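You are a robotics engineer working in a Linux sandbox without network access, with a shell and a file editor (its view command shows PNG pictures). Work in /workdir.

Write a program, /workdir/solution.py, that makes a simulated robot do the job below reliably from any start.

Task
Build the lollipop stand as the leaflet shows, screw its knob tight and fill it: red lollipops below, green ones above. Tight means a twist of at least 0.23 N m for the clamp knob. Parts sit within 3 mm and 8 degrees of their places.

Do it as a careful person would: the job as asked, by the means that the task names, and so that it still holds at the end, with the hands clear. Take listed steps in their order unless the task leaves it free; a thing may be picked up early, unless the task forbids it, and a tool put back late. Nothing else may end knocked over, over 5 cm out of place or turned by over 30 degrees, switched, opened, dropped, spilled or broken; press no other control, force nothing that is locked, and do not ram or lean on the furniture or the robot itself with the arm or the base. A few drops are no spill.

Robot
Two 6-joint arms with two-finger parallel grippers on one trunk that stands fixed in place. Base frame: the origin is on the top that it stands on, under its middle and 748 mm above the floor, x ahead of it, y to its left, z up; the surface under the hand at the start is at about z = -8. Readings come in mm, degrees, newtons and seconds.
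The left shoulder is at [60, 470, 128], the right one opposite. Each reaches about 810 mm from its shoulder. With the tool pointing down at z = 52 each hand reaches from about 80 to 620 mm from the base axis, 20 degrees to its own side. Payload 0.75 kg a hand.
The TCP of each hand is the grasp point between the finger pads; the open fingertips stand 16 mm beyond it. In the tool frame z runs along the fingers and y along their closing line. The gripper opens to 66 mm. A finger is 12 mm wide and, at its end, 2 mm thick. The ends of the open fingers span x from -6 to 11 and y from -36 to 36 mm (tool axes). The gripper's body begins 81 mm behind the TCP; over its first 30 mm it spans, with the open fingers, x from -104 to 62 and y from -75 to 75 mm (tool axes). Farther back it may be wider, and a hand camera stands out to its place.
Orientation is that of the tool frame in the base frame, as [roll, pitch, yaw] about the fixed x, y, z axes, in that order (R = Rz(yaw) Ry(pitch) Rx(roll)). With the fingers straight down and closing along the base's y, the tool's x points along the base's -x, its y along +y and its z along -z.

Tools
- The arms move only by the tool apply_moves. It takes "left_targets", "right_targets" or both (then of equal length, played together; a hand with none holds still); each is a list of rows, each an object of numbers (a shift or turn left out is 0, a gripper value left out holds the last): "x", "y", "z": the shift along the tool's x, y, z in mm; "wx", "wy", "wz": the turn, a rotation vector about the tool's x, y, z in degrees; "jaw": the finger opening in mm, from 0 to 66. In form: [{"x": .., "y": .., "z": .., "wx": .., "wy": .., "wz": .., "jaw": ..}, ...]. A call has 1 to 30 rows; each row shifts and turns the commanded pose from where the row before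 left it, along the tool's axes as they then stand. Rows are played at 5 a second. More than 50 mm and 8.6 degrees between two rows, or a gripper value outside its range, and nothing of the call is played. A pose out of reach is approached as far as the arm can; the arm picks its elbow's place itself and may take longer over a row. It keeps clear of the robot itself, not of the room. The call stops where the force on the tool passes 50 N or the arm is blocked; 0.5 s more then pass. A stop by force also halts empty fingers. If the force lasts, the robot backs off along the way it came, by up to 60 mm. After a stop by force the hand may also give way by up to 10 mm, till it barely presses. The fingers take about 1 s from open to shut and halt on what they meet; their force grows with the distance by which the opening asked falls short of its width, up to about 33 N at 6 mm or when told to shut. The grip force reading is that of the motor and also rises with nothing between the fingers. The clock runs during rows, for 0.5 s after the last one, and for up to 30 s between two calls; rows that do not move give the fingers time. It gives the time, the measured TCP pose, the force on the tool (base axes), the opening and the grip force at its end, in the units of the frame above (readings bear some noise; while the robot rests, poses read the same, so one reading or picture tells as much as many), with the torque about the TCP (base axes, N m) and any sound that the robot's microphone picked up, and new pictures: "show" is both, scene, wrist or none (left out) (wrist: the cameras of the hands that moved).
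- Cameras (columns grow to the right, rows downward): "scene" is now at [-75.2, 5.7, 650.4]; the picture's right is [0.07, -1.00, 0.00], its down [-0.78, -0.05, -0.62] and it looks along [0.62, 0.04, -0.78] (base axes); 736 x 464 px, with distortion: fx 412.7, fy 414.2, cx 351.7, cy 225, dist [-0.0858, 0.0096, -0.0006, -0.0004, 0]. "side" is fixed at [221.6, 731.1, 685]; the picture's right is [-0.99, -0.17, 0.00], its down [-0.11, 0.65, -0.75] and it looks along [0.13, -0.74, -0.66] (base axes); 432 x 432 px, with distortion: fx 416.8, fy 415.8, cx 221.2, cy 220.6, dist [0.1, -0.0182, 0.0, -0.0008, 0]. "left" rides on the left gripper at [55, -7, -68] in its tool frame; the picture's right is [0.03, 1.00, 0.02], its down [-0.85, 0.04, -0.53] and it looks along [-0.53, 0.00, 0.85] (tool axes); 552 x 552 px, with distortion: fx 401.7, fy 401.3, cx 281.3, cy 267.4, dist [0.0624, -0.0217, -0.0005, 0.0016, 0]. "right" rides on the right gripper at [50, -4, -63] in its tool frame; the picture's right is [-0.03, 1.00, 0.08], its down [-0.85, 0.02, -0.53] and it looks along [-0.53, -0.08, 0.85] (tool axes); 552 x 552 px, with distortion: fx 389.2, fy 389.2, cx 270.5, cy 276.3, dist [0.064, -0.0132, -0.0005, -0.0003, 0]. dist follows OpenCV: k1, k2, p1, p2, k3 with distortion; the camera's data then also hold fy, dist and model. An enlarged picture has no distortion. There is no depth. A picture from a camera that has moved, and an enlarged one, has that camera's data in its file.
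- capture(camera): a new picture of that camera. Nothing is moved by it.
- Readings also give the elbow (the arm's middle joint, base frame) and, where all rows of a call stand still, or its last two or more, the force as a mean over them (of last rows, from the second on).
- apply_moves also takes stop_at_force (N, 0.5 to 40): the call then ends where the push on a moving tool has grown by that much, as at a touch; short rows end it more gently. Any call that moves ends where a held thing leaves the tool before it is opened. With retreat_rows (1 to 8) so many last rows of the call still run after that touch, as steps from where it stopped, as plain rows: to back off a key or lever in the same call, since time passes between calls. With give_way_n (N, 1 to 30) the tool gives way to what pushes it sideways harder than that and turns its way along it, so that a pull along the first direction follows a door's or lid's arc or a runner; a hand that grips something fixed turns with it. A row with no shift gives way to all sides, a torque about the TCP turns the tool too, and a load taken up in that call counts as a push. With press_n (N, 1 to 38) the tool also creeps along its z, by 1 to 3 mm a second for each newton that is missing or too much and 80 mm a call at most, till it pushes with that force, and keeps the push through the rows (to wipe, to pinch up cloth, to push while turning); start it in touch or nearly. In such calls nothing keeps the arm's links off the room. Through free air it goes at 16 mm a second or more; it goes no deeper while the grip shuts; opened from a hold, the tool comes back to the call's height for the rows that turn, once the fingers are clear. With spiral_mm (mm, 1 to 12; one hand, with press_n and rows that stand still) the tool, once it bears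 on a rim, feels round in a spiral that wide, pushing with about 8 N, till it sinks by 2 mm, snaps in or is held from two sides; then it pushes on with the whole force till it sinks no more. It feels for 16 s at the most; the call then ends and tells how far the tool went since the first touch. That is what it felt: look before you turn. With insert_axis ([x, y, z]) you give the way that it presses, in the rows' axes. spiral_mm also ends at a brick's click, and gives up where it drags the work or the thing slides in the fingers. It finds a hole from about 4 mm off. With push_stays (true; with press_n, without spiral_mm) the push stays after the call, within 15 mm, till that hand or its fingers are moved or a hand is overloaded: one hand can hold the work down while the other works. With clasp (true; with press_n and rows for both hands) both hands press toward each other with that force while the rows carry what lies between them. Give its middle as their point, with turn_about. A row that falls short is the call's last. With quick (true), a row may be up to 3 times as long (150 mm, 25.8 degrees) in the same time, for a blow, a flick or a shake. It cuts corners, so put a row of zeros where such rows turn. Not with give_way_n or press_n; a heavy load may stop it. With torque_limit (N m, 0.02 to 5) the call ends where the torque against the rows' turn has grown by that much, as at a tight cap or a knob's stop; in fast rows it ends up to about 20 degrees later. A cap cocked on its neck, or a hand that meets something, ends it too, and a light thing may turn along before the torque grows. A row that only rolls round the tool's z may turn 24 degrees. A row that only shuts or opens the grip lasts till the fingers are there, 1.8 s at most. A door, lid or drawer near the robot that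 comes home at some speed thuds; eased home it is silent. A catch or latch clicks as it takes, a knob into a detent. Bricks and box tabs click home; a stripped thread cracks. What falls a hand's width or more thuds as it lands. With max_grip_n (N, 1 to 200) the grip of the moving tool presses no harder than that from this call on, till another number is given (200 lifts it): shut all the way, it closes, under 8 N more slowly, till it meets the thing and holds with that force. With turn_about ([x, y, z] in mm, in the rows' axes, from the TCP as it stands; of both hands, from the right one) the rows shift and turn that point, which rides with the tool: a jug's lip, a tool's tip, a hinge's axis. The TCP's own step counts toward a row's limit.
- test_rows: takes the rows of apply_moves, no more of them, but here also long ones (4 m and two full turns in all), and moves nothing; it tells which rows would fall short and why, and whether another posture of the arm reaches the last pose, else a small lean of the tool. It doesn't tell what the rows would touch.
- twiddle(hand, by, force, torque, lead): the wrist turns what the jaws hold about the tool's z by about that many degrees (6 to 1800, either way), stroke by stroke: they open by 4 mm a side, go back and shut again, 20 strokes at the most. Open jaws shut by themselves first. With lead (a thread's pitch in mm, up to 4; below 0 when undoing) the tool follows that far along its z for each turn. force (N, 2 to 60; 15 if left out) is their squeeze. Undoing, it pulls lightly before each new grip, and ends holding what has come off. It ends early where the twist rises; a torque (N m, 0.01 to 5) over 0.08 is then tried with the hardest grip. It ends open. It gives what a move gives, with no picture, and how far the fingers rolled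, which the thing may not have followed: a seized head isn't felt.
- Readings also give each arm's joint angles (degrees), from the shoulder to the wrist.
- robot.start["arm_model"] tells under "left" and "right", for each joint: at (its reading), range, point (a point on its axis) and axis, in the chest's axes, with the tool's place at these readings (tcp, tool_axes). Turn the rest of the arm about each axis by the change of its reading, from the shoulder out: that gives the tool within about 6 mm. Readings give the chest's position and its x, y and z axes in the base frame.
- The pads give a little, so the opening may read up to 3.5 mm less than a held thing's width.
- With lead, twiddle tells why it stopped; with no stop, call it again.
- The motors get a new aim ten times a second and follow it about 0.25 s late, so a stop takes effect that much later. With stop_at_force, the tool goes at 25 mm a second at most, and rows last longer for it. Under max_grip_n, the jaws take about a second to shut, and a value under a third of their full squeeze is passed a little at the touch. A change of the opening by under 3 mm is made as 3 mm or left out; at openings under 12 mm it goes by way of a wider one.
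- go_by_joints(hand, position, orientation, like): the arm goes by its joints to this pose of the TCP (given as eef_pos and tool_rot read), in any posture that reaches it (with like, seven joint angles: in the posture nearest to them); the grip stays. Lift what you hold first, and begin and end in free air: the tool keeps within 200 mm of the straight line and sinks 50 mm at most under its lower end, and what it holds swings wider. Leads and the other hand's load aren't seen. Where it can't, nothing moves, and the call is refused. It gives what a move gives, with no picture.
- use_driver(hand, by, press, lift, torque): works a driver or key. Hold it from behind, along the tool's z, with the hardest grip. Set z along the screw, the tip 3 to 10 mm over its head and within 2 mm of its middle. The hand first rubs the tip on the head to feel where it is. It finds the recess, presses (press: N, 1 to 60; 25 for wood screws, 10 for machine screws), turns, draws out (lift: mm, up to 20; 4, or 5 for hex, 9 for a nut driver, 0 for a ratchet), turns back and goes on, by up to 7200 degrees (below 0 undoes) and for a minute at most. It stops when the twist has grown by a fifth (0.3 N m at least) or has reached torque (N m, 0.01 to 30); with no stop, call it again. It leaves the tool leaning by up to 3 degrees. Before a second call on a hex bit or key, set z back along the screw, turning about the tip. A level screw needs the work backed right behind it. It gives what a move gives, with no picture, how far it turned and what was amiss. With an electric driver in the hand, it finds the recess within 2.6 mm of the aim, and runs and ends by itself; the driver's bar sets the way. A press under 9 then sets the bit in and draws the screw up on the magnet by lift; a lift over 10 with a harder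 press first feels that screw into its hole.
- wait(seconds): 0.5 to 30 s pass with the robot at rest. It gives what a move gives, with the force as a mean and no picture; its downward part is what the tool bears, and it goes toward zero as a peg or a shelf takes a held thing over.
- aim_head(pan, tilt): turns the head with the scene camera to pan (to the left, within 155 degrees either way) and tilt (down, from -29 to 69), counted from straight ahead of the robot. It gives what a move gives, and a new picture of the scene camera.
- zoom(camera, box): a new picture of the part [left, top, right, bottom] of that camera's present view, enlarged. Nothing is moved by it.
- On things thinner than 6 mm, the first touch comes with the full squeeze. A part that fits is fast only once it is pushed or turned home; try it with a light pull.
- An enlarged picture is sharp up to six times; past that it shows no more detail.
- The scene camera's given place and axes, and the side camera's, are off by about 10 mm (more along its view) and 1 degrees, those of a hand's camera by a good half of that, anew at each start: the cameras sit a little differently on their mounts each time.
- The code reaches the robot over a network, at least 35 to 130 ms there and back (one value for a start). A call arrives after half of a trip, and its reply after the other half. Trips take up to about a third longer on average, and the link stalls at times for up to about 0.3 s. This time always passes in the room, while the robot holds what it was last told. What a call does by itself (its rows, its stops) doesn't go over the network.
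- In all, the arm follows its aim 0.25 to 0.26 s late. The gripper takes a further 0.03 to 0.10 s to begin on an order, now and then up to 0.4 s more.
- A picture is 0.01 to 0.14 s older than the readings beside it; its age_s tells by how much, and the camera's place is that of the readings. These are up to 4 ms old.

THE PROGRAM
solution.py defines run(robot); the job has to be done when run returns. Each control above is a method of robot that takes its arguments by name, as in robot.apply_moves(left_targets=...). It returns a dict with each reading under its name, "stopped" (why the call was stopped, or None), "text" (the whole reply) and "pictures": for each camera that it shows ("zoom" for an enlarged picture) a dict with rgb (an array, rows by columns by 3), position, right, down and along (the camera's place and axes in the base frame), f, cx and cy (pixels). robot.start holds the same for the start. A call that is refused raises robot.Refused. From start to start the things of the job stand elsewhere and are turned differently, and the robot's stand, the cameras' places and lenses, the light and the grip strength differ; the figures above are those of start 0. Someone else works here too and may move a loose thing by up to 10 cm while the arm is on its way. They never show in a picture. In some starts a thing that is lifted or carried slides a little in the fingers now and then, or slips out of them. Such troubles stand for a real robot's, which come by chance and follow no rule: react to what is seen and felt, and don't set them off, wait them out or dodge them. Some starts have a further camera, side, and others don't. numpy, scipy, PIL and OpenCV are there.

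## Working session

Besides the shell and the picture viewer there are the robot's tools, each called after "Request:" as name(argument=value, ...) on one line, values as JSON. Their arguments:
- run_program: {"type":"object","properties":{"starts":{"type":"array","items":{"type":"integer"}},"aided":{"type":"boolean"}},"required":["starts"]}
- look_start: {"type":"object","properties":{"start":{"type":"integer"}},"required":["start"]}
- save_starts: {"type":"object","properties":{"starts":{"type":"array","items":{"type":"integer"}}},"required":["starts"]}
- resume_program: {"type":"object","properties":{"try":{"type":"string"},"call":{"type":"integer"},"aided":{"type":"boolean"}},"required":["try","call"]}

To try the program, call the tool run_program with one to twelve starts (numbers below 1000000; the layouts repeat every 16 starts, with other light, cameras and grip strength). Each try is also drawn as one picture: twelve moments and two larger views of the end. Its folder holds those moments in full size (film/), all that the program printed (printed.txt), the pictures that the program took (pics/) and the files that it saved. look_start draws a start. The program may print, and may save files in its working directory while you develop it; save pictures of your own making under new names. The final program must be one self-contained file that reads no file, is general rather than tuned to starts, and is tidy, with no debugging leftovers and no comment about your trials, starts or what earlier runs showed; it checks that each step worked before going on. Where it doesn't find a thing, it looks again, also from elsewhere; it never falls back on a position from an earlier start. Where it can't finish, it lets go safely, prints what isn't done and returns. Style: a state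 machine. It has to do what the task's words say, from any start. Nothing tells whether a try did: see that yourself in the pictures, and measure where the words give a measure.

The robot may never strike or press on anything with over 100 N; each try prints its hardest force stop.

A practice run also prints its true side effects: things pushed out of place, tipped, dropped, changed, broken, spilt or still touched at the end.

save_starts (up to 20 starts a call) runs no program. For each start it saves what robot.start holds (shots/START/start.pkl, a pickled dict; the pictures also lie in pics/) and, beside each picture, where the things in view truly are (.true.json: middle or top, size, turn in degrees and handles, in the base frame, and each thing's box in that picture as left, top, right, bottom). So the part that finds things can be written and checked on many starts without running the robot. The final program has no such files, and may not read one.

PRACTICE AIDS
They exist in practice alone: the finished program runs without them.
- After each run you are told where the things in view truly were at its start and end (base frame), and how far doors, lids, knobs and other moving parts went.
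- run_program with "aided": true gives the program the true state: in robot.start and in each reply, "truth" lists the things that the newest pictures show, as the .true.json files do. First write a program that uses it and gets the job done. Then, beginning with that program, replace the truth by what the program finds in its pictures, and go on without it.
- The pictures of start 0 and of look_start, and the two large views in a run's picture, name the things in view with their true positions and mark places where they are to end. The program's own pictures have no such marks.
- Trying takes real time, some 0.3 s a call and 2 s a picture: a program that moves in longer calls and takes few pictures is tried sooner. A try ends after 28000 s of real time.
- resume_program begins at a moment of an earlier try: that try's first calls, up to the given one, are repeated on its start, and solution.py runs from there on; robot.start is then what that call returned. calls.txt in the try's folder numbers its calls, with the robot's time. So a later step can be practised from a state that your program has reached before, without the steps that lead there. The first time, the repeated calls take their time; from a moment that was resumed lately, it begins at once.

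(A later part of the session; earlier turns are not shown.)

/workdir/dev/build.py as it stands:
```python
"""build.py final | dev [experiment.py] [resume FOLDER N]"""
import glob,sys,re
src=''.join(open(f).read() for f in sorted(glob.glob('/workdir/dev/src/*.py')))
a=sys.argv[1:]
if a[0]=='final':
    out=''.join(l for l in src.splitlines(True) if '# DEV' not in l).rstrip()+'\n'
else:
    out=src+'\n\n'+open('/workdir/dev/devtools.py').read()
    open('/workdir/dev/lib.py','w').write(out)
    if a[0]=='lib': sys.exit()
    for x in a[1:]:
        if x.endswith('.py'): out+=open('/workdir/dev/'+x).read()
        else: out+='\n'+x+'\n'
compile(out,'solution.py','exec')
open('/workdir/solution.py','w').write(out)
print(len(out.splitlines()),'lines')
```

Request:
run_program(starts=[208,209,210,211,212,213,214,215,216,217,218,219])

```text
start 208: the program ran to its end; ended at 710 s after 540 calls; force stops 0; side effects: none; picture: runs/079_start208/film.png
truly, at the start (base frame, mm): large tier middle [223.0, 253.0, 5.0], turned -149.0 degrees; small tier middle [241.0, -82.0, 5.0], turned 125.0 degrees; spacer sleeve middle [293.0, -345.0, 12.0], turned 152.0 degrees; red lollipop middle [525.0, 154.0, 11.0], turned 133.0 degrees; green lollipop middle [498.0, 292.0, 0.0], turned -4.0 degrees; green lollipop middle [312.0, 207.0, 0.0], turned 8.0 degrees; red lollipop middle [402.0, 118.0, 0.0], turned 114.0 degrees; green lollipop middle [215.0, -240.0, 0.0], turned -144.0 degrees; red lollipop middle [502.0, -114.0, 0.0], turned 93.0 degrees; green lollipop middle [486.0, 225.0, 0.0], turned 46.0 degrees; red lollipop middle [405.0, -285.0, 0.0], turned 123.0 degrees; clamp knob middle [464.0, -139.0, 5.0], turned -52.0 degrees; lollipop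 holder middle [398.0, -161.0, 12.0], turned -91.0 degrees; lollipop stand foot middle [288.0, 43.0, 63.0], turned -122.0 degrees; lollipop holder middle [432.0, 242.0, 9.0], turned -91.0 degrees; leaflet middle [645.0, 149.0, 122.0], turned -99.0 degrees
truly, at the end (base frame, mm): large tier middle [330.0, 124.0, 14.0], turned -111.0 degrees; small tier middle [241.0, -82.0, 5.0], turned 125.0 degrees; spacer sleeve middle [293.0, -345.0, 12.0], turned 152.0 degrees; red lollipop middle [525.0, 154.0, 11.0], turned 133.0 degrees; green lollipop middle [498.0, 292.0, 0.0], turned -4.0 degrees; green lollipop middle [137.0, 171.0, 0.0], turned -73.0 degrees; red lollipop middle [402.0, 118.0, 0.0], turned 114.0 degrees; green lollipop middle [215.0, -240.0, 0.0], turned -144.0 degrees; red lollipop middle [502.0, -114.0, 0.0], turned 93.0 degrees; green lollipop middle [486.0, 225.0, 0.0], turned 46.0 degrees; red lollipop middle [405.0, -285.0, 0.0], turned 123.0 degrees; clamp knob middle [464.0, -139.0, 5.0], turned -52.0 degrees; lollipop holder middle [432.0, 242.0, 9.0], turned -91.0 degrees
Setback in aim: the large tier is not to be seen at its seat
Setback in aim: the large tier is not to be seen at its seat
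Setback in aim: the large tier is not to be seen at its seat
Setback in aim: the large tier is not to be seen at its seat
Setback in look: the left arm stopped: stopped in row 6 (left hand): the held thing left the tool; the commanded pose is now the measured one
The large tier has slipped out of the fingers.
Setback in search: no large tier is to be found
Setback in search: no large tier is to be found
Not done: large tier, sleeve, small tier, knob, red, red, red, red, green, green, green, green, tightening the knob

start 209: the program ran to its end; ended at 2045 s after 1379 calls; force stops 0; side effects: none; picture: runs/079_start209/film.png
truly, at the start (base frame, mm): large tier middle [171.0, 301.0, 6.0], turned -102.0 degrees; small tier middle [156.0, -27.0, 6.0], turned 27.0 degrees; spacer sleeve middle [70.0, -274.0, 13.0], turned -40.0 degrees; red lollipop middle [195.0, 187.0, 1.0], turned 109.0 degrees; green lollipop middle [349.0, 265.0, 1.0], turned -113.0 degrees; green lollipop middle [512.0, 350.0, 5.0], turned -50.0 degrees; red lollipop middle [455.0, 19.0, 1.0], turned -98.0 degrees; green lollipop middle [478.0, 158.0, 1.0], turned 78.0 degrees; red lollipop middle [315.0, -46.0, 1.0], turned 67.0 degrees; green lollipop middle [194.0, 66.0, 1.0], turned -13.0 degrees; red lollipop middle [421.0, 68.0, 5.0], turned 84.0 degrees; clamp knob middle [292.0, -224.0, 6.0], turned 35.0 degrees; lollipop holder middle [375.0, -108.0, 14.0], turned -92.0 degrees; lollipop stand foot middle [295.0, 107.0, 66.0], turned -89.0 degrees; lollipop holder middle [434.0, 288.0, 11.0], turned -95.0 degrees; leaflet middle [645.0, 11.0, 118.0], turned -108.0 degrees
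truly, at the end (base frame, mm): large tier middle [298.0, 107.0, 44.0], turned 179.0 degrees; small tier middle [298.0, 106.0, 110.0], turned 0.0 degrees; spacer sleeve middle [298.0, 106.0, 77.0], turned -132.0 degrees; red lollipop middle [342.0, 148.0, 76.0], turned 83.0 degrees; green lollipop middle [333.0, 106.0, 142.0], turned -163.0 degrees; green lollipop middle [299.0, 142.0, 142.0], turned -91.0 degrees; red lollipop middle [255.0, 152.0, 76.0], turned 44.0 degrees; green lollipop middle [262.0, 105.0, 142.0], turned -134.0 degrees; red lollipop middle [254.0, 63.0, 76.0], turned 155.0 degrees; green lollipop middle [297.0, 71.0, 142.0], turned -19.0 degrees; red lollipop middle [340.0, 60.0, 76.0], turned 169.0 degrees; clamp knob middle [297.0, 106.0, 136.0], turned 102.0 degrees; lollipop holder middle [434.0, 288.0, 11.0], turned -95.0 degrees
The knob is tight with a twist of 0.38 N m.
The stand is built, tight and filled.

start 210: the simulator could not run this start; take another

start 211: the program ran to its end; ended at 2065 s after 1352 calls; force stops 0; side effects: none; picture: runs/079_start211/film.png
truly, at the start (base frame, mm): large tier middle [135.0, 247.0, 8.0], turned -16.0 degrees; small tier middle [233.0, -121.0, 8.0], turned -7.0 degrees; spacer sleeve middle [93.0, -101.0, 14.0], turned 22.0 degrees; red lollipop middle [399.0, 321.0, 2.0], turned 32.0 degrees; green lollipop middle [112.0, 64.0, 2.0], turned 149.0 degrees; green lollipop middle [334.0, 157.0, 2.0], turned 27.0 degrees; red lollipop middle [331.0, -17.0, 2.0], turned 113.0 degrees; green lollipop middle [248.0, -308.0, 2.0], turned -154.0 degrees; red lollipop middle [345.0, -27.0, 3.0], turned -3.0 degrees; green lollipop middle [468.0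, -296.0, 2.0], turned -48.0 degrees; red lollipop middle [221.0, -390.0, 2.0], turned -34.0 degrees; clamp knob middle [397.0, -91.0, 8.0], turned -134.0 degrees; lollipop holder middle [335.0, -171.0, 12.0], turned -86.0 degrees; lollipop holder middle [361.0, 257.0, 12.0], turned -69.0 degrees; lollipop stand foot middle [237.0, 30.0, 67.0], turned -42.0 degrees; leaflet middle [594.0, 57.0, 120.0], turned -86.0 degrees
truly, at the end (base frame, mm): large tier middle [235.0, 30.0, 45.0], turned -43.0 degrees; small tier middle [234.0, 30.0, 112.0], turned 136.0 degrees; spacer sleeve middle [234.0, 30.0, 78.0], turned 160.0 degrees; red lollipop middle [234.0, 92.0, 77.0], turned 92.0 degrees; green lollipop middle [209.0, 56.0, 143.0], turned 52.0 degrees; green lollipop middle [261.0, 5.0, 143.0], turned 63.0 degrees; red lollipop middle [297.0, 32.0, 77.0], turned 119.0 degrees; green lollipop middle [210.0, 5.0, 143.0], turned 82.0 degrees; red lollipop middle [237.0, -34.0, 77.0], turned -49.0 degrees; green lollipop middle [257.0, 54.0, 143.0], turned -112.0 degrees; red lollipop middle [172.0, 30.0, 77.0], turned -1.0 degrees; clamp knob middle [235.0, 30.0, 138.0], turned 18.0 degrees; lollipop holder middle [361.0, 257.0, 12.0], turned -69.0 degrees
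The knob is tight with a twist of 0.38 N m.
Setback in insert: the right fingers no longer feel the red
The red has slipped out of the fingers.
Setback in insert: the left fingers no longer feel the green
The green has slipped out of the fingers.
The stand is built, tight and filled.

start 212: the program ran to its end; ended at 2056 s after 1355 calls; force stops 0; side effects: none; picture: runs/079_start212/film.png
truly, at the start (base frame, mm): large tier middle [117.0, 250.0, 11.0], turned -70.0 degrees; small tier middle [212.0, -92.0, 11.0], turned 152.0 degrees; spacer sleeve middle [438.0, -171.0, 18.0], turned -178.0 degrees; red lollipop middle [454.0, 300.0, 6.0], turned -111.0 degrees; green lollipop middle [498.0, 117.0, 6.0], turned 17.0 degrees; green lollipop middle [399.0, 243.0, 38.0], turned 145.0 degrees; red lollipop middle [484.0, 360.0, 6.0], turned -27.0 degrees; green lollipop middle [377.0, 33.0, 6.0], turned -63.0 degrees; red lollipop middle [494.0, 91.0, 6.0], turned 168.0 degrees; green lollipop middle [242.0, -357.0, 6.0], turned 16.0 degrees; red lollipop middle [478.0, -59.0, 6.0], turned -21.0 degrees; clamp knob middle [196.0, -290.0, 11.0], turned 77.0 degrees; lollipop holder middle [417.0, 262.0, 19.0], turned -77.0 degrees; lollipop holder middle [375.0, -149.0, 16.0], turned -92.0 degrees; lollipop stand foot middle [285.0, 59.0, 74.0], turned -79.0 degrees
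truly, at the end (base frame, mm): large tier middle [289.0, 56.0, 51.0], turned -80.0 degrees; small tier middle [290.0, 56.0, 120.0], turned 99.0 degrees; spacer sleeve middle [290.0, 56.0, 86.0], turned 73.0 degrees; red lollipop middle [235.0, 92.0, 84.0], turned 112.0 degrees; green lollipop middle [295.0, 19.0, 154.0], turned 1.0 degrees; green lollipop middle [254.0, 52.0, 154.0], turned -102.0 degrees; red lollipop middle [328.0, 108.0, 84.0], turned 94.0 degrees; green lollipop middle [284.0, 91.0, 154.0], turned -179.0 degrees; red lollipop middle [342.0, 19.0, 84.0], turned -68.0 degrees; green lollipop middle [324.0, 62.0, 154.0], turned -117.0 degrees; red lollipop middle [253.0, 4.0, 84.0], turned 166.0 degrees; clamp knob middle [289.0, 56.0, 148.0], turned 28.0 degrees; lollipop holder middle [417.0, 262.0, 19.0], turned -77.0 degrees
The knob is tight with a twist of 0.38 N m.
The stand is built, tight and filled.

start 213: the program ran to its end; ended at 1851 s after 1279 calls; force stops 0; side effects: none; picture: runs/079_start213/film.png
truly, at the start (base frame, mm): large tier middle [258.0, 462.0, 11.0], turned 24.0 degrees; small tier middle [463.0, 83.0, 11.0], turned -93.0 degrees; spacer sleeve middle [137.0, -129.0, 18.0], turned 40.0 degrees; red lollipop middle [406.0, 196.0, 5.0], turned -136.0 degrees; green lollipop middle [500.0, 329.0, 5.0], turned 25.0 degrees; green lollipop middle [414.0, 172.0, 5.0], turned 26.0 degrees; red lollipop middle [427.0, 473.0, 5.0], turned 170.0 degrees; green lollipop middle [139.0, 208.0, 5.0], turned -93.0 degrees; red lollipop middle [253.0, -118.0, 5.0], turned 58.0 degrees; green lollipop middle [386.0, -220.0, 5.0], turned 98.0 degrees; red lollipop middle [337.0, 93.0, 5.0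], turned -80.0 degrees; clamp knob middle [166.0, 52.0, 11.0], turned 18.0 degrees; lollipop holder middle [384.0, 353.0, 19.0], turned -110.0 degrees; lollipop stand foot middle [278.0, 159.0, 72.0], turned -134.0 degrees
truly, at the end (base frame, mm): large tier middle [281.0, 158.0, 49.0], turned -47.0 degrees; small tier middle [281.0, 158.0, 117.0], turned 43.0 degrees; spacer sleeve middle [281.0, 158.0, 83.0], turned 144.0 degrees; red lollipop middle [343.0, 157.0, 82.0], turned -135.0 degrees; green lollipop middle [306.0, 131.0, 149.0], turned -119.0 degrees; green lollipop middle [307.0, 182.0, 149.0], turned -119.0 degrees; red lollipop middle [217.0, 159.0, 82.0], turned 14.0 degrees; green lollipop middle [257.0, 184.0, 149.0], turned -47.0 degrees; red lollipop middle [278.0, 96.0, 82.0], turned -105.0 degrees; green lollipop middle [255.0, 135.0, 149.0], turned 46.0 degrees; red lollipop middle [283.0, 223.0, 82.0], turned 91.0 degrees; clamp knob middle [281.0, 158.0, 144.0], turned 174.0 degrees; lollipop holder middle [384.0, 353.0, 19.0], turned -110.0 degrees
The knob is tight with a twist of 0.43 N m.
Setback in pick: no free way for the left arm
Setback in pick: no free way for the left arm
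The stand is built, tight and filled.

start 214: the program ran to its end; ended at 1971 s after 1343 calls; force stops 0; side effects: none; picture: runs/079_start214/film.png
truly, at the start (base frame, mm): large tier middle [233.0, 160.0, 8.0], turned 170.0 degrees; small tier middle [204.0, -205.0, 8.0], turned 130.0 degrees; spacer sleeve middle [359.0, -303.0, 14.0], turned 18.0 degrees; red lollipop middle [507.0, 228.0, 2.0], turned -46.0 degrees; green lollipop middle [408.0, 185.0, 6.0], turned 12.0 degrees; green lollipop middle [188.0, -48.0, 2.0], turned -72.0 degrees; red lollipop middle [467.0, 53.0, 2.0], turned 25.0 degrees; green lollipop middle [552.0, -228.0, 2.0], turned 133.0 degrees; red lollipop middle [150.0, -11.0, 2.0], turned 27.0 degrees; green lollipop middle [448.0, -82.0, 2.0], turned 31.0 degrees; red lollipop middle [247.0, -301.0, 2.0], turned -150.0 degrees; clamp knob middle [371.0, -438.0, 8.0], turned -94.0 degrees; lollipop stand foot middle [329.0, -78.0, 66.0], turned -128.0 degrees; lollipop holder middle [400.0, 97.0, 15.0], turned -156.0 degrees; lollipop holder middle [432.0, -268.0, 12.0], turned -83.0 degrees; leaflet middle [689.0, -52.0, 136.0], turned -87.0 degrees
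truly, at the end (base frame, mm): large tier middle [329.0, -74.0, 45.0], turned -132.0 degrees; small tier middle [329.0, -74.0, 109.0], turned 142.0 degrees; spacer sleeve middle [329.0, -73.0, 77.0], turned 67.0 degrees; red lollipop middle [391.0, -70.0, 76.0], turned -112.0 degrees; green lollipop middle [303.0, -52.0, 140.0], turned 38.0 degrees; green lollipop middle [348.0, -46.0, 140.0], turned 143.0 degrees; red lollipop middle [331.0, -136.0, 76.0], turned 23.0 degrees; green lollipop middle [306.0, -100.0, 140.0], turned -40.0 degrees; red lollipop middle [325.0, -13.0, 76.0], turned 154.0 degrees; green lollipop middle [357.0, -96.0, 140.0], turned -173.0 degrees; red lollipop middle [270.0, -75.0, 76.0], turned -138.0 degrees; clamp knob middle [329.0, -74.0, 135.0], turned 18.0 degrees; lollipop holder middle [432.0, -268.0, 12.0], turned -83.0 degrees
The knob is tight with a twist of 0.37 N m.
The stand is built, tight and filled.

start 215: the program ran to its end; ended at 1850 s after 1285 calls; force stops 0; side effects: none; picture: runs/079_start215/film.png
truly, at the start (base frame, mm): large tier middle [157.0, 258.0, 9.0], turned 68.0 degrees; small tier middle [284.0, -104.0, 9.0], turned -99.0 degrees; spacer sleeve middle [307.0, -244.0, 16.0], turned 158.0 degrees; red lollipop middle [406.0, 228.0, 10.0], turned -34.0 degrees; green lollipop middle [358.0, 96.0, 3.0], turned 35.0 degrees; green lollipop middle [389.0, 447.0, 3.0], turned -25.0 degrees; red lollipop middle [466.0, 311.0, 3.0], turned -109.0 degrees; green lollipop middle [117.0, -19.0, 3.0], turned 94.0 degrees; red lollipop middle [397.0, 18.0, 3.0], turned -1.0 degrees; green lollipop middle [390.0, -244.0, 3.0], turned 169.0 degrees; red lollipop middle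 [264.0, -357.0, 3.0], turned -112.0 degrees; clamp knob middle [193.0, -109.0, 9.0], turned 174.0 degrees; lollipop stand foot middle [277.0, 44.0, 74.0], turned -124.0 degrees; lollipop holder middle [415.0, -163.0, 18.0], turned -70.0 degrees; lollipop holder middle [374.0, 254.0, 14.0], turned -85.0 degrees; leaflet middle [634.0, 155.0, 133.0], turned -81.0 degrees
truly, at the end (base frame, mm): large tier middle [280.0, 45.0, 50.0], turned 56.0 degrees; small tier middle [280.0, 45.0, 123.0], turned 144.0 degrees; spacer sleeve middle [280.0, 45.0, 87.0], turned 18.0 degrees; red lollipop middle [265.0, 112.0, 85.0], turned -164.0 degrees; green lollipop middle [311.0, 23.0, 157.0], turned 91.0 degrees; green lollipop middle [248.0, 69.0, 157.0], turned 136.0 degrees; red lollipop middle [347.0, 58.0, 85.0], turned 163.0 degrees; green lollipop middle [301.0, 75.0, 157.0], turned 82.0 degrees; red lollipop middle [214.0, 33.0, 85.0], turned -104.0 degrees; green lollipop middle [258.0, 13.0, 157.0], turned 90.0 degrees; red lollipop middle [291.0, -23.0, 85.0], turned 68.0 degrees; clamp knob middle [280.0, 45.0, 151.0], turned -159.0 degrees; lollipop holder middle [374.0, 254.0, 14.0], turned -85.0 degrees
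The knob is tight with a twist of 0.40 N m.
Setback in insert: the left fingers no longer feel the green
The green has slipped out of the fingers.
The stand is built, tight and filled.

start 216: the program ran to its end; ended at 2174 s after 1431 calls; force stops 0; side effects: none; picture: runs/079_start216/film.png
truly, at the start (base frame, mm): large tier middle [230.0, 195.0, 8.0], turned 75.0 degrees; small tier middle [276.0, 57.0, 8.0], turned -2.0 degrees; spacer sleeve middle [146.0, -306.0, 15.0], turned 171.0 degrees; red lollipop middle [428.0, 59.0, 10.0], turned 47.0 degrees; green lollipop middle [535.0, 20.0, 2.0], turned -26.0 degrees; green lollipop middle [531.0, 62.0, 3.0], turned -72.0 degrees; red lollipop middle [533.0, -113.0, 2.0], turned -38.0 degrees; green lollipop middle [530.0, 5.0, 6.0], turned -148.0 degrees; red lollipop middle [366.0, -516.0, 2.0], turned 80.0 degrees; green lollipop middle [165.0, -294.0, 33.0], turned 21.0 degrees; red lollipop middle [277.0, -460.0, 2.0], turned -7.0 degrees; clamp knob middle [208.0, -170.0, 8.0], turned 62.0 degrees; lollipop holder middle [447.0, 106.0, 12.0], turned -88.0 degrees; lollipop stand foot middle [342.0, -99.0, 69.0], turned -81.0 degrees; lollipop holder middle [428.0, -298.0, 12.0], turned -89.0 degrees; leaflet middle [678.0, -46.0, 137.0], turned -90.0 degrees
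truly, at the end (base frame, mm): large tier middle [343.0, -99.0, 46.0], turned 99.0 degrees; small tier middle [342.0, -99.0, 114.0], turned -81.0 degrees; spacer sleeve middle [343.0, -99.0, 80.0], turned 162.0 degrees; red lollipop middle [381.0, -48.0, 79.0], turned -99.0 degrees; green lollipop middle [337.0, -65.0, 147.0], turned -129.0 degrees; green lollipop middle [346.0, -135.0, 147.0], turned 58.0 degrees; red lollipop middle [305.0, -151.0, 79.0], turned -64.0 degrees; green lollipop middle [377.0, -92.0, 147.0], turned -125.0 degrees; red lollipop middle [292.0, -62.0, 79.0], turned 158.0 degrees; green lollipop middle [309.0, -104.0, 147.0], turned -81.0 degrees; red lollipop middle [395.0, -138.0, 79.0], turned 140.0 degrees; clamp knob middle [342.0, -99.0, 141.0], turned -81.0 degrees; lollipop holder middle [428.0, -298.0, 12.0], turned -89.0 degrees
The knob is tight with a twist of 0.37 N m.
Setback in insert: the right fingers no longer feel the red
The red has slipped out of the fingers.
The stand is built, tight and filled.

start 217: the program ran to its end; ended at 2101 s after 1392 calls; force stops 0; side effects: none; picture: runs/079_start217/film.png
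truly, at the start (base frame, mm): large tier middle [193.0, 282.0, 12.0], turned 145.0 degrees; small tier middle [471.0, 49.0, 12.0], turned -97.0 degrees; spacer sleeve middle [502.0, -81.0, 18.0], turned -151.0 degrees; red lollipop middle [327.0, 293.0, 6.0], turned 6.0 degrees; green lollipop middle [517.0, 228.0, 12.0], turned -123.0 degrees; green lollipop middle [80.0, 121.0, 6.0], turned -39.0 degrees; red lollipop middle [471.0, -193.0, 6.0], turned 158.0 degrees; green lollipop middle [449.0, -99.0, 10.0], turned -130.0 degrees; red lollipop middle [386.0, -123.0, 6.0], turned 67.0 degrees; green lollipop middle [326.0, -169.0, 6.0], turned -108.0 degrees; red lollipop middle [276.0, -353.0, 6.0], turned 80.0 degrees; clamp knob middle [226.0, -139.0, 12.0], turned -81.0 degrees; lollipop stand foot middle [313.0, 33.0, 71.0], turned -91.0 degrees; lollipop holder middle [396.0, -223.0, 19.0], turned -80.0 degrees; lollipop holder middle [450.0, 209.0, 16.0], turned -115.0 degrees; leaflet middle [667.0, -77.0, 133.0], turned -90.0 degrees
truly, at the end (base frame, mm): large tier middle [313.0, 33.0, 50.0], turned 180.0 degrees; small tier middle [313.0, 33.0, 116.0], turned 178.0 degrees; spacer sleeve middle [314.0, 34.0, 83.0], turned -105.0 degrees; red lollipop middle [358.0, 76.0, 82.0], turned 118.0 degrees; green lollipop middle [312.0, -2.0, 148.0], turned -47.0 degrees; green lollipop middle [348.0, 32.0, 148.0], turned -95.0 degrees; red lollipop middle [270.0, 79.0, 82.0], turned 148.0 degrees; green lollipop middle [314.0, 70.0, 148.0], turned 43.0 degrees; red lollipop middle [269.0, -9.0, 82.0], turned -10.0 degrees; green lollipop middle [279.0, 36.0, 148.0], turned -20.0 degrees; red lollipop middle [359.0, -12.0, 82.0], turned 36.0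 degrees; clamp knob middle [313.0, 33.0, 143.0], turned 104.0 degrees; lollipop holder middle [395.0, -223.0, 19.0], turned -80.0 degrees
The knob is tight with a twist of 0.38 N m.
Setback in insert: the right fingers no longer feel the red
The red has slipped out of the fingers.
The stand is built, tight and filled.

start 218: the simulator could not run this start; take another

start 219: the program ran to its end; ended at 2000 s after 1365 calls; force stops 0; side effects: none; picture: runs/079_start219/film.png
truly, at the start (base frame, mm): large tier middle [225.0, 312.0, 6.0], turned 157.0 degrees; small tier middle [287.0, -226.0, 6.0], turned 81.0 degrees; spacer sleeve middle [110.0, -146.0, 13.0], turned -164.0 degrees; red lollipop middle [237.0, 75.0, 1.0], turned 140.0 degrees; green lollipop middle [435.0, 121.0, 9.0], turned 146.0 degrees; green lollipop middle [426.0, 44.0, 1.0], turned 122.0 degrees; red lollipop middle [493.0, 57.0, 1.0], turned 61.0 degrees; green lollipop middle [533.0, -97.0, 1.0], turned 75.0 degrees; red lollipop middle [563.0, -328.0, 1.0], turned 87.0 degrees; green lollipop middle [451.0, -288.0, 5.0], turned 146.0 degrees; red lollipop middle [295.0, -410.0, 1.0], turned 84.0 degrees; clamp knob middle [330.0, -305.0, 6.0], turned -108.0 degrees; lollipop holder middle [432.0, 191.0, 10.0], turned -74.0 degrees; lollipop stand foot middle [314.0, -18.0, 65.0], turned -55.0 degrees; lollipop holder middle [427.0, -184.0, 10.0], turned -92.0 degrees; leaflet middle [677.0, 51.0, 119.0], turned -81.0 degrees
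truly, at the end (base frame, mm): large tier middle [315.0, -23.0, 43.0], turned 123.0 degrees; small tier middle [315.0, -22.0, 108.0], turned 123.0 degrees; spacer sleeve middle [315.0, -23.0, 76.0], turned -132.0 degrees; red lollipop middle [375.0, -35.0, 75.0], turned 79.0 degrees; green lollipop middle [332.0, -50.0, 140.0], turned -103.0 degrees; green lollipop middle [288.0, -40.0, 140.0], turned 5.0 degrees; red lollipop middle [329.0, 38.0, 75.0], turned -170.0 degrees; green lollipop middle [296.0, 7.0, 140.0], turned -94.0 degrees; red lollipop middle [255.0, -10.0, 75.0], turned -147.0 degrees; green lollipop middle [343.0, -5.0, 140.0], turned 169.0 degrees; red lollipop middle [302.0, -82.0, 75.0], turned -83.0 degrees; clamp knob middle [315.0, -22.0, 134.0], turned -155.0 degrees
The knob is tight with a twist of 0.42 N m.
Setback in insert: the left fingers no longer feel the red
The red has slipped out of the fingers.
The stand is built, tight and filled.
```

View /workdir/runs/079_start208/film.png

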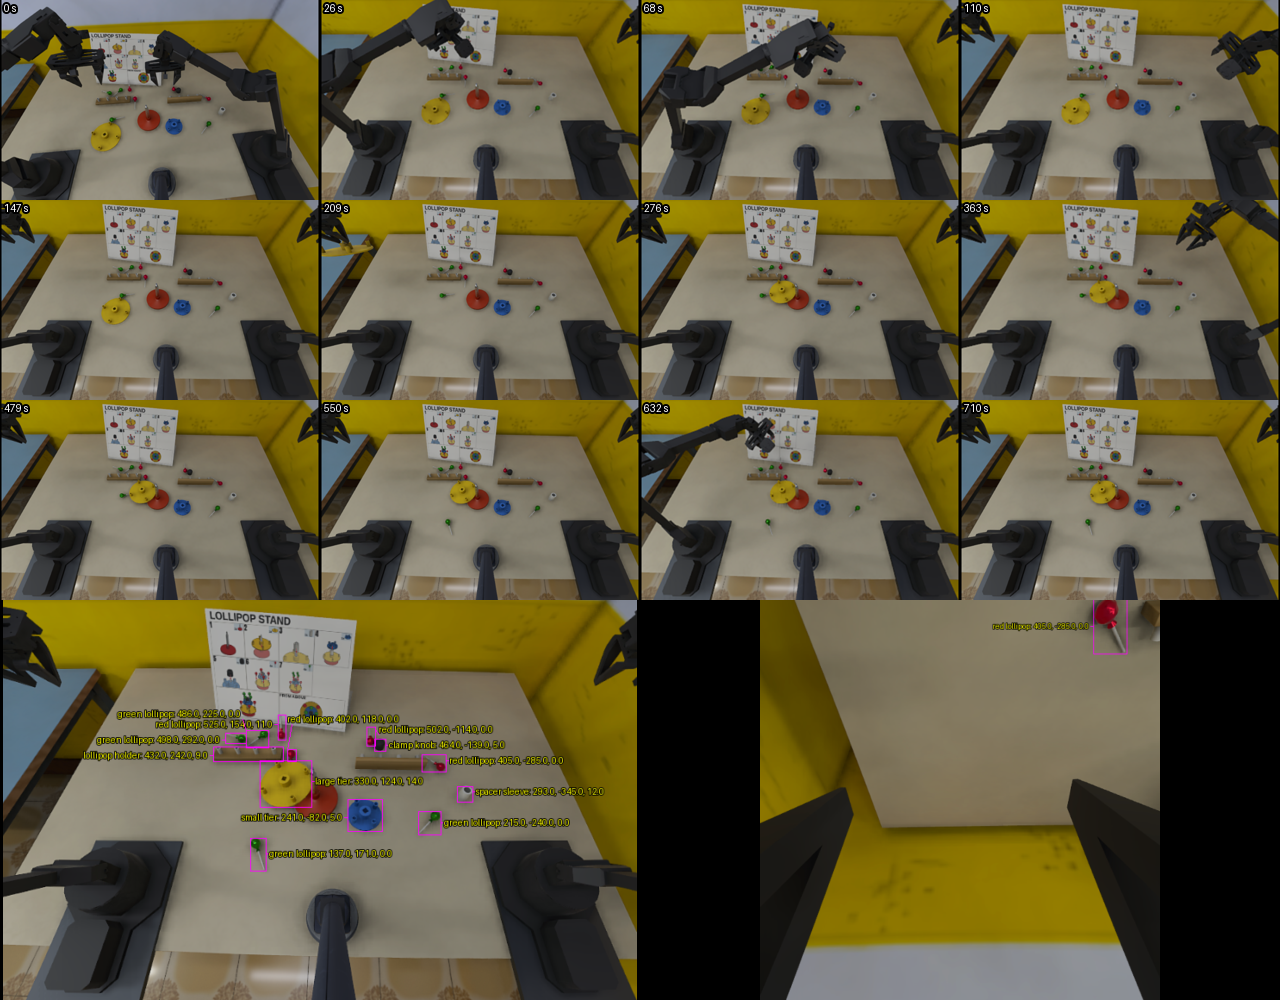

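```bash
cd /workdir/dev; python build.py dev; ls ../runs/079_start208/pics | wc -l
```

```text
2488 lines
390
```

Request:
run_program(starts=[208], aided=true)

```text
start 208: the program ran to its end; ended at 2002 s after 1291 calls; force stops 0; side effects: none; picture: runs/080_start208/film.png
truly, at the start (base frame, mm): large tier middle [223.0, 253.0, 5.0], turned -149.0 degrees; small tier middle [241.0, -82.0, 5.0], turned 125.0 degrees; spacer sleeve middle [293.0, -345.0, 12.0], turned 152.0 degrees; red lollipop middle [525.0, 154.0, 11.0], turned 133.0 degrees; green lollipop middle [498.0, 292.0, 0.0], turned -4.0 degrees; green lollipop middle [312.0, 207.0, 0.0], turned 8.0 degrees; red lollipop middle [402.0, 118.0, 0.0], turned 114.0 degrees; green lollipop middle [215.0, -240.0, 0.0], turned -144.0 degrees; red lollipop middle [502.0, -114.0, 0.0], turned 93.0 degrees; green lollipop middle [486.0, 225.0, 0.0], turned 46.0 degrees; red lollipop middle [405.0, -285.0, 0.0], turned 123.0 degrees; clamp knob middle [464.0, -139.0, 5.0], turned -52.0 degrees; lollipop holder middle [398.0, -161.0, 12.0], turned -91.0 degrees; lollipop stand foot middle [288.0, 43.0, 63.0], turned -122.0 degrees; lollipop holder middle [432.0, 242.0, 9.0], turned -91.0 degrees; leaflet middle [645.0, 149.0, 122.0], turned -99.0 degrees
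truly, at the end (base frame, mm): large tier middle [289.0, 44.0, 42.0], turned -122.0 degrees; small tier middle [289.0, 43.0, 107.0], turned 58.0 degrees; red lollipop middle [348.0, 56.0, 73.0], turned 63.0 degrees; green lollipop middle [319.0, 26.0, 138.0], turned 38.0 degrees; green lollipop middle [262.0, 62.0, 138.0], turned 82.0 degrees; red lollipop middle [277.0, 102.0, 73.0], turned 69.0 degrees; green lollipop middle [271.0, 14.0, 138.0], turned 22.0 degrees; red lollipop middle [231.0, 30.0, 73.0], turned -27.0 degrees; green lollipop middle [308.0, 72.0, 138.0], turned -11.0 degrees; red lollipop middle [302.0, -17.0, 73.0], turned -26.0 degrees; clamp knob middle [289.0, 43.0, 132.0], turned -26.0 degrees; lollipop holder middle [432.0, 242.0, 9.0], turned -91.0 degrees
Setback in pick: the sleeve is no longer where it was
The knob is tight with a twist of 0.40 N m.
Setback in insert: the right fingers no longer feel the red
The red has slipped out of the fingers.
The stand is built, tight and filled.
```

```bash
cd /workdir/runs/079_start208; sed -n 125,215p calls.txt | cut -c1-110; ls pics | grep png | sed -n 60,125p | tr '\n' ' '
```

```text
125 149.5 s zoom
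126 149.9 s zoom
127 150.1 s zoom
128 150.5 s zoom
129 150.8 s zoom
130 151.2 s zoom
131 151.5 s zoom
132 151.7 s zoom
133 152.1 s zoom
134 152.4 s zoom
135 152.8 s zoom
136 153.0 s zoom
137 153.4 s zoom
138 153.6 s test_rows
139 159.4 s apply_moves
140 159.5 s zoom
141 163.0 s zoom
142 163.2 s test_rows
143 169.6 s apply_moves
144 169.7 s zoom
145 172.5 s apply_moves
146 172.7 s test_rows
147 179.1 s apply_moves
148 179.2 s capture
149 181.7 s apply_moves
150 183.7 s apply_moves
151 184.8 s apply_moves
152 187.3 s apply_moves
153 187.4 s test_rows
154 188.8 s apply_moves
155 191.5 s apply_moves
156 193.1 s apply_moves
157 193.2 s zoom
158 193.3 s zoom
159 193.6 s test_rows
160 198.4 s apply_moves
161 198.5 s zoom
162 199.0 s test_rows
163 203.8 s apply_moves
164 204.0 s test_rows
165 209.2 s apply_moves
166 209.3 s capture
167 209.4 s zoom
168 209.7 s test_rows
169 215.0 s apply_moves
170 215.1 s zoom
171 215.2 s zoom
172 215.4 s test_rows
173 220.6 s apply_moves
174 220.7 s zoom
175 221.2 s test_rows
176 226.4 s apply_moves
177 226.6 s test_rows
178 231.8 s apply_moves
179 231.9 s capture
180 232.0 s zoom
181 232.3 s test_rows
182 237.5 s apply_moves
183 237.6 s zoom
184 237.8 s zoom
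185 238.0 s test_rows
186 242.0 s apply_moves
187 242.1 s zoom
188 242.6 s test_rows
189 246.6 s apply_moves
190 246.8 s test_rows
191 252.0 s apply_moves
192 252.1 s capture
193 252.2 s zoom
194 252.5 s test_rows
195 257.7 s apply_moves
196 257.8 s zoom
197 257.9 s zoom
198 258.2 s test_rows
199 262.2 s apply_moves
200 262.3 s zoom
201 262.8 s test_rows
202 266.8 s apply_moves
203 267.0 s test_rows
204 269.3 s apply_moves
205 269.4 s capture
206 270.5 s apply_moves
207 271.3 s go_by_joints
208 271.4 s test_rows
209 275.9 s apply_moves
210 275.9 s capture
211 276.1 s zoom
212 276.3 s zoom
213 276.9 s zoom
214 277.4 s zoom
215 277.7 s zoom
152_zoom.png 153_zoom.png 154_zoom.png 155_zoom.png 156_zoom.png 157_zoom.png 161_zoom.png 162_zoom.png 166_zoom.png 171_left.png 181_zoom.png 182_zoom.png 185_zoom.png 191_scene.png 192_zoom.png 195_zoom.png 196_zoom.png 200_zoom.png 205_scene.png 206_zoom.png 209_zoom.png 210_zoom.png 213_zoom.png 219_scene.png 220_zoom.png 223_zoom.png 224_zoom.png 227_zoom.png 233_left.png 238_scene.png 239_zoom.png 240_zoom.png 241_zoom.png 242_zoom.png 243_zoom.png 246_zoom.png 250_scene.png 251_zoom.png 254_left.png 255_zoom.png 258_left.png 265_right.png 266_zoom.png 271_left.png 276_right.png 283_left.png 288_left.png 291_left.png 294_left.png 299_right.png 300_zoom.png 304_right.png 307_right.png 312_left.png 315_left.png 319_left.png 324_right.png 327_right.png 330_right.png 336_left.png 339_left.png 342_left.png 347_right.png 350_right.png 353_right.png 359_left.png 
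```

```bash
cd /workdir/dev; ls -la; cp /workdir/solution.py /workdir/dev/solution_dev_last.py; cp final_b.py /workdir/solution.py; wc /workdir/solution.py; ls /workdir; ls /workdir/tries 2>/dev/null | tail -20
```

```text
total 4548
drwxr-xr-x 5 agent agent    4096 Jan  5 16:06 .
drwxr-xr-x 7 agent agent    4096 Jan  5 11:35 ..
-rw-r--r-- 1 agent agent     785 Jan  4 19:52 a.txt
-rw-r--r-- 1 agent agent     819 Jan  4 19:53 b.txt
-rw-r--r-- 1 agent agent  227733 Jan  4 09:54 ba.pkl
-rw-r--r-- 1 agent agent     651 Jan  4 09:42 build.py
-rw-r--r-- 1 agent agent     532 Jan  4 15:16 calls.py
-rw-r--r-- 1 agent agent    1944 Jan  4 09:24 cam.py
drwxr-xr-x 2 agent agent    4096 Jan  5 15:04 dbg
-rw-r--r-- 1 agent agent    6524 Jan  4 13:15 devtools.py
-rw-r--r-- 1 agent agent     234 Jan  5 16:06 e.py
-rw-r--r-- 1 agent agent    1794 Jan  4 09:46 e1.py
-rw-r--r-- 1 agent agent    2214 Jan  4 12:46 e2.py
-rw-r--r-- 1 agent agent    3038 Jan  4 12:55 e3.py
-rw-r--r-- 1 agent agent     676 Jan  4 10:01 ed.py
-rw-r--r-- 1 agent agent  112156 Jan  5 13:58 final_a.py
-rw-r--r-- 1 agent agent  112676 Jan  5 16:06 final_b.py
-rw-r--r-- 1 agent agent     806 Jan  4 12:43 gr.py
-rw-r--r-- 1 agent agent    3418 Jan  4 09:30 kin.py
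-rw-r--r-- 1 agent agent  657523 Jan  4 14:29 lag.pkl
-rw-r--r-- 1 agent agent  123650 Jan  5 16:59 lib.py
-rw-r--r-- 1 agent agent     524 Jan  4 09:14 ls_truth.py
-rw-r--r-- 1 agent agent  834532 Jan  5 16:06 m.png
-rw-r--r-- 1 agent agent 1882810 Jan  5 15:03 m2.png
-rw-r--r-- 1 agent agent     754 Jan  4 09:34 mont.py
-rw-r--r-- 1 agent agent  263226 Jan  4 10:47 moves.pkl
drwxr-xr-x 6 agent agent    4096 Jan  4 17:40 old
-rw-r--r-- 1 agent agent     528 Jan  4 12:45 oor.py
-rw-r--r-- 1 agent agent     512 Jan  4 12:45 pic.py
-rw-r--r-- 1 agent agent     343 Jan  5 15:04 r1.py
-rwxr-xr-x 1 agent agent     148 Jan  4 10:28 res.sh
-rwxr-xr-x 1 agent agent     162 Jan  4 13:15 res2.sh
-rw-r--r-- 1 agent agent     448 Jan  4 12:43 rp.py
-rw-r--r-- 1 agent agent     781 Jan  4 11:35 sm.py
drwxr-xr-x 2 agent agent    4096 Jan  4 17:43 src
-rw-r--r-- 1 agent agent    2129 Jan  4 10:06 t1.py
-rw-r--r-- 1 agent agent    1085 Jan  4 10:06 t10.py
-rw-r--r-- 1 agent agent    1462 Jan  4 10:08 t10b.py
-rw-r--r-- 1 agent agent     456 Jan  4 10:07 t11.py
-rw-r--r-- 1 agent agent     453 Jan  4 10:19 t12.py
-rw-r--r-- 1 agent agent     652 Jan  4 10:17 t13.py
-rw-r--r-- 1 agent agent    1133 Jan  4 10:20 t14.py
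-rw-r--r-- 1 agent agent    2235 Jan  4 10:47 t15.py
-rw-r--r-- 1 agent agent     669 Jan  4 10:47 t16.py
-rw-r--r-- 1 agent agent     386 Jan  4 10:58 t17.py
-rw-r--r-- 1 agent agent     940 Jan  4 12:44 t18.py
-rw-r--r-- 1 agent agent     884 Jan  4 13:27 t19.py
-rw-r--r-- 1 agent agent    1175 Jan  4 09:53 t2.py
-rw-r--r-- 1 agent agent    1221 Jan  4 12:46 t20.py
-rw-r--r-- 1 agent agent    1588 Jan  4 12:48 t21.py
-rw-r--r-- 1 agent agent     950 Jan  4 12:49 t22.py
-rw-r--r-- 1 agent agent    2109 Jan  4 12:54 t23.py
-rw-r--r-- 1 agent agent    1939 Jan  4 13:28 t24.py
-rw-r--r-- 1 agent agent    1611 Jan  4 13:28 t25.py
-rw-r--r-- 1 agent agent    1426 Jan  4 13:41 t26.py
-rw-r--r-- 1 agent agent    1405 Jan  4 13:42 t27.py
-rw-r--r-- 1 agent agent    1761 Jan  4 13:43 t28.py
-rw-r--r-- 1 agent agent    1528 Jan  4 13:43 t29.py
-rw-r--r-- 1 agent agent    1592 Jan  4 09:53 t3.py
-rw-r--r-- 1 agent agent     607 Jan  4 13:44 t30.py
-rw-r--r-- 1 agent agent     428 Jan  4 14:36 t31.py
-rw-r--r-- 1 agent agent    1355 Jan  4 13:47 t32.py
-rw-r--r-- 1 agent agent     929 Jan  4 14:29 t33.py
-rw-r--r-- 1 agent agent    1343 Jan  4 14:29 t34.py
-rw-r--r-- 1 agent agent     819 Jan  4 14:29 t35.py
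-rw-r--r-- 1 agent agent     565 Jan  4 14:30 t36.py
-rw-r--r-- 1 agent agent    1893 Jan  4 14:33 t37.py
-rw-r--r-- 1 agent agent    1825 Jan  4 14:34 t38.py
-rw-r--r-- 1 agent agent    1182 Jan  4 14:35 t39.py
-rw-r--r-- 1 agent agent    2175 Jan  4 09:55 t4.py
-rw-r--r-- 1 agent agent    1560 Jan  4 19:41 t40.py
-rw-r--r-- 1 agent agent     757 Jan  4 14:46 t41.py
-rw-r--r-- 1 agent agent    1395 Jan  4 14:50 t42.py
-rw-r--r-- 1 agent agent    1256 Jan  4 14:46 t43.py
-rw-r--r-- 1 agent agent     663 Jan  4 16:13 t44.py
-rw-r--r-- 1 agent agent     449 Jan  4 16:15 t45.py
-rw-r--r-- 1 agent agent     917 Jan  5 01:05 t46.py
-rw-r--r-- 1 agent agent    1416 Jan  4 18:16 t47.py
-rw-r--r-- 1 agent agent    1062 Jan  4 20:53 t48.py
-rw-r--r-- 1 agent agent     894 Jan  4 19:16 t49.py
-rw-r--r-- 1 agent agent    2248 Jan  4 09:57 t5.py
-rw-r--r-- 1 agent agent     784 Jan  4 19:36 t50.py
-rw-r--r-- 1 agent agent    3340 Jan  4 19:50 t51.py
-rw-r--r-- 1 agent agent     831 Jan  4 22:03 t52.py
-rw-r--r-- 1 agent agent     570 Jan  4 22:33 t53.py
-rw-r--r-- 1 agent agent     823 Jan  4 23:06 t54.py
-rw-r--r-- 1 agent agent    1110 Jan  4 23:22 t55.py
-rw-r--r-- 1 agent agent    1286 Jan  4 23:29 t56.py
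-rw-r--r-- 1 agent agent    1749 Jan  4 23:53 t57.py
-rw-r--r-- 1 agent agent     741 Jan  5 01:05 t58.py
-rw-r--r-- 1 agent agent     397 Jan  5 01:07 t59.py
-rw-r--r-- 1 agent agent     603 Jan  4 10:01 t6.py
-rw-r--r-- 1 agent agent     430 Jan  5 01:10 t60.py
-rw-r--r-- 1 agent agent     985 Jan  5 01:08 t61.py
-rw-r--r-- 1 agent agent     733 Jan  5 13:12 t62.py
-rw-r--r-- 1 agent agent    1886 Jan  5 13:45 t63.py
-rw-r--r-- 1 agent agent     168 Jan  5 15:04 t64.py
-rw-r--r-- 1 agent agent    1706 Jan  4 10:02 t7.py
-rw-r--r-- 1 agent agent    2306 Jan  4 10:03 t8.py
-rw-r--r-- 1 agent agent     938 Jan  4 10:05 t9.py
-rw-r--r-- 1 agent agent    1074 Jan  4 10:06 t9b.py
-rw-r--r-- 1 agent agent     700 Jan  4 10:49 tr.py
-rwxr-xr-x 1 agent agent     276 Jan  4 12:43 tt.sh
-rw-r--r-- 1 agent agent    2016 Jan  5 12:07 unused.py
-rw-r--r-- 1 agent agent     663 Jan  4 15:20 x1.py
-rw-r--r-- 1 agent agent     951 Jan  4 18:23 x2.py
-rw-r--r-- 1 agent agent    1545 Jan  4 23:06 x3.py
-rw-r--r-- 1 agent agent    1627 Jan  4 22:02 x_g.py
-rw-r--r-- 1 agent agent     673 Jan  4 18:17 x_head.py
-rw-r--r-- 1 agent agent    1152 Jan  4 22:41 x_p.py
-rwxr-xr-x 1 agent agent     125 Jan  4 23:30 xg.sh
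  2318  13601 112676 /workdir/solution.py
dev
pics
runs
shots
solution.py
start0
```

```bash
cd /workdir/dev; cp -r src old/src_final_b; ls ../runs | tail -30; f=$(ls -d ../runs/079*208*); echo $f; cat $f/printed.txt | head -80; ls $f/pics | grep png | tr '\n' ' '
```

```text
074_start144
074_start145
074_start146
074_start147
074_start15
074_start162
075_start149
075_start150
075_start151
075_start152
075_start153
075_start155
075_start156
075_start157
075_start158
075_start161
076_start152
077_start152
078_start152
079_start208
079_start209
079_start211
079_start212
079_start213
079_start214
079_start215
079_start216
079_start217
079_start219
080_start208
../runs/079_start208
Setback in aim: the large tier is not to be seen at its seat
Setback in aim: the large tier is not to be seen at its seat
Setback in aim: the large tier is not to be seen at its seat
Setback in aim: the large tier is not to be seen at its seat
Setback in look: the left arm stopped: stopped in row 6 (left hand): the held thing left the tool; the commanded pose is now the measured one
The large tier has slipped out of the fingers.
Setback in search: no large tier is to be found
Setback in search: no large tier is to be found
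Not done: large tier, sleeve, small tier, knob, red, red, red, red, green, green, green, green, tightening the knob
000_left.png 000_right.png 000_scene.png 000_side.png 001_scene.png 010_scene.png 011_zoom.png 012_zoom.png 013_zoom.png 014_zoom.png 015_zoom.png 016_zoom.png 017_zoom.png 018_zoom.png 019_zoom.png 020_zoom.png 021_zoom.png 024_left.png 028_left.png 031_left.png 035_left.png 038_left.png 042_left.png 045_left.png 049_left.png 052_left.png 056_left.png 060_left.png 063_left.png 068_left.png 072_left.png 081_right.png 084_right.png 088_right.png 091_right.png 095_right.png 098_right.png 101_right.png 105_right.png 108_right.png 112_right.png 117_right.png 120_right.png 124_right.png 127_right.png 131_scene.png 139_scene.png 140_zoom.png 141_zoom.png 142_zoom.png 143_zoom.png 144_zoom.png 145_zoom.png 146_zoom.png 147_zoom.png 148_zoom.png 149_zoom.png 150_zoom.png 151_zoom.png 152_zoom.png 153_zoom.png 154_zoom.png 155_zoom.png 156_zoom.png 157_zoom.png 161_zoom.png 162_zoom.png 166_zoom.png 171_left.png 181_zoom.png 182_zoom.png 185_zoom.png 191_scene.png 192_zoom.png 195_zoom.png 196_zoom.png 200_zoom.png 205_scene.png 206_zoom.png 209_zoom.png 210_zoom.png 213_zoom.png 219_scene.png 220_zoom.png 223_zoom.png 224_zoom.png 227_zoom.png 233_left.png 238_scene.png 239_zoom.png 240_zoom.png 241_zoom.png 242_zoom.png 243_zoom.png 246_zoom.png 250_scene.png 251_zoom.png 254_left.png 255_zoom.png 258_left.png 265_right.png 266_zoom.png 271_left.png 276_right.png 283_left.png 288_left.png 291_left.png 294_left.png 299_right.png 300_zoom.png 304_right.png 307_right.png 312_left.png 315_left.png 319_left.png 324_right.png 327_right.png 330_right.png 336_left.png 339_left.png 342_left.png 347_right.png 350_right.png 353_right.png 359_left.png 362_left.png 363_zoom.png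 364_zoom.png 367_zoom.png 370_scene.png 371_zoom.png 374_left.png 379_right.png 380_zoom.png 383_right.png 386_right.png 389_scene.png 390_zoom.png 391_zoom.png 392_zoom.png 393_zoom.png 396_zoom.png 399_scene.png 400_zoom.png 403_left.png 406_left.png 407_zoom.png 408_zoom.png 411_zoom.png 412_zoom.png 415_zoom.png 418_zoom.png 423_left.png 451_scene.png 452_zoom.png 453_zoom.png 454_zoom.png 457_right.png 458_zoom.png 461_zoom.png 464_zoom.png 467_scene.png 468_zoom.png 469_zoom.png 472_left.png 473_zoom.png 478_right.png 483_left.png 486_left.png 487_zoom.png 490_left.png 494_left.png 500_right.png 503_right.png 506_right.png 511_left.png 514_left.png 515_zoom.png 519_left.png 524_right.png 527_right.png 530_right.png 535_left.png 538_left.png 541_left.png 547_right.png 550_right.png 553_right.png 558_left.png 563_left.png 564_zoom.png 567_left.png 574_right.png 577_right.png 580_right.png 
```

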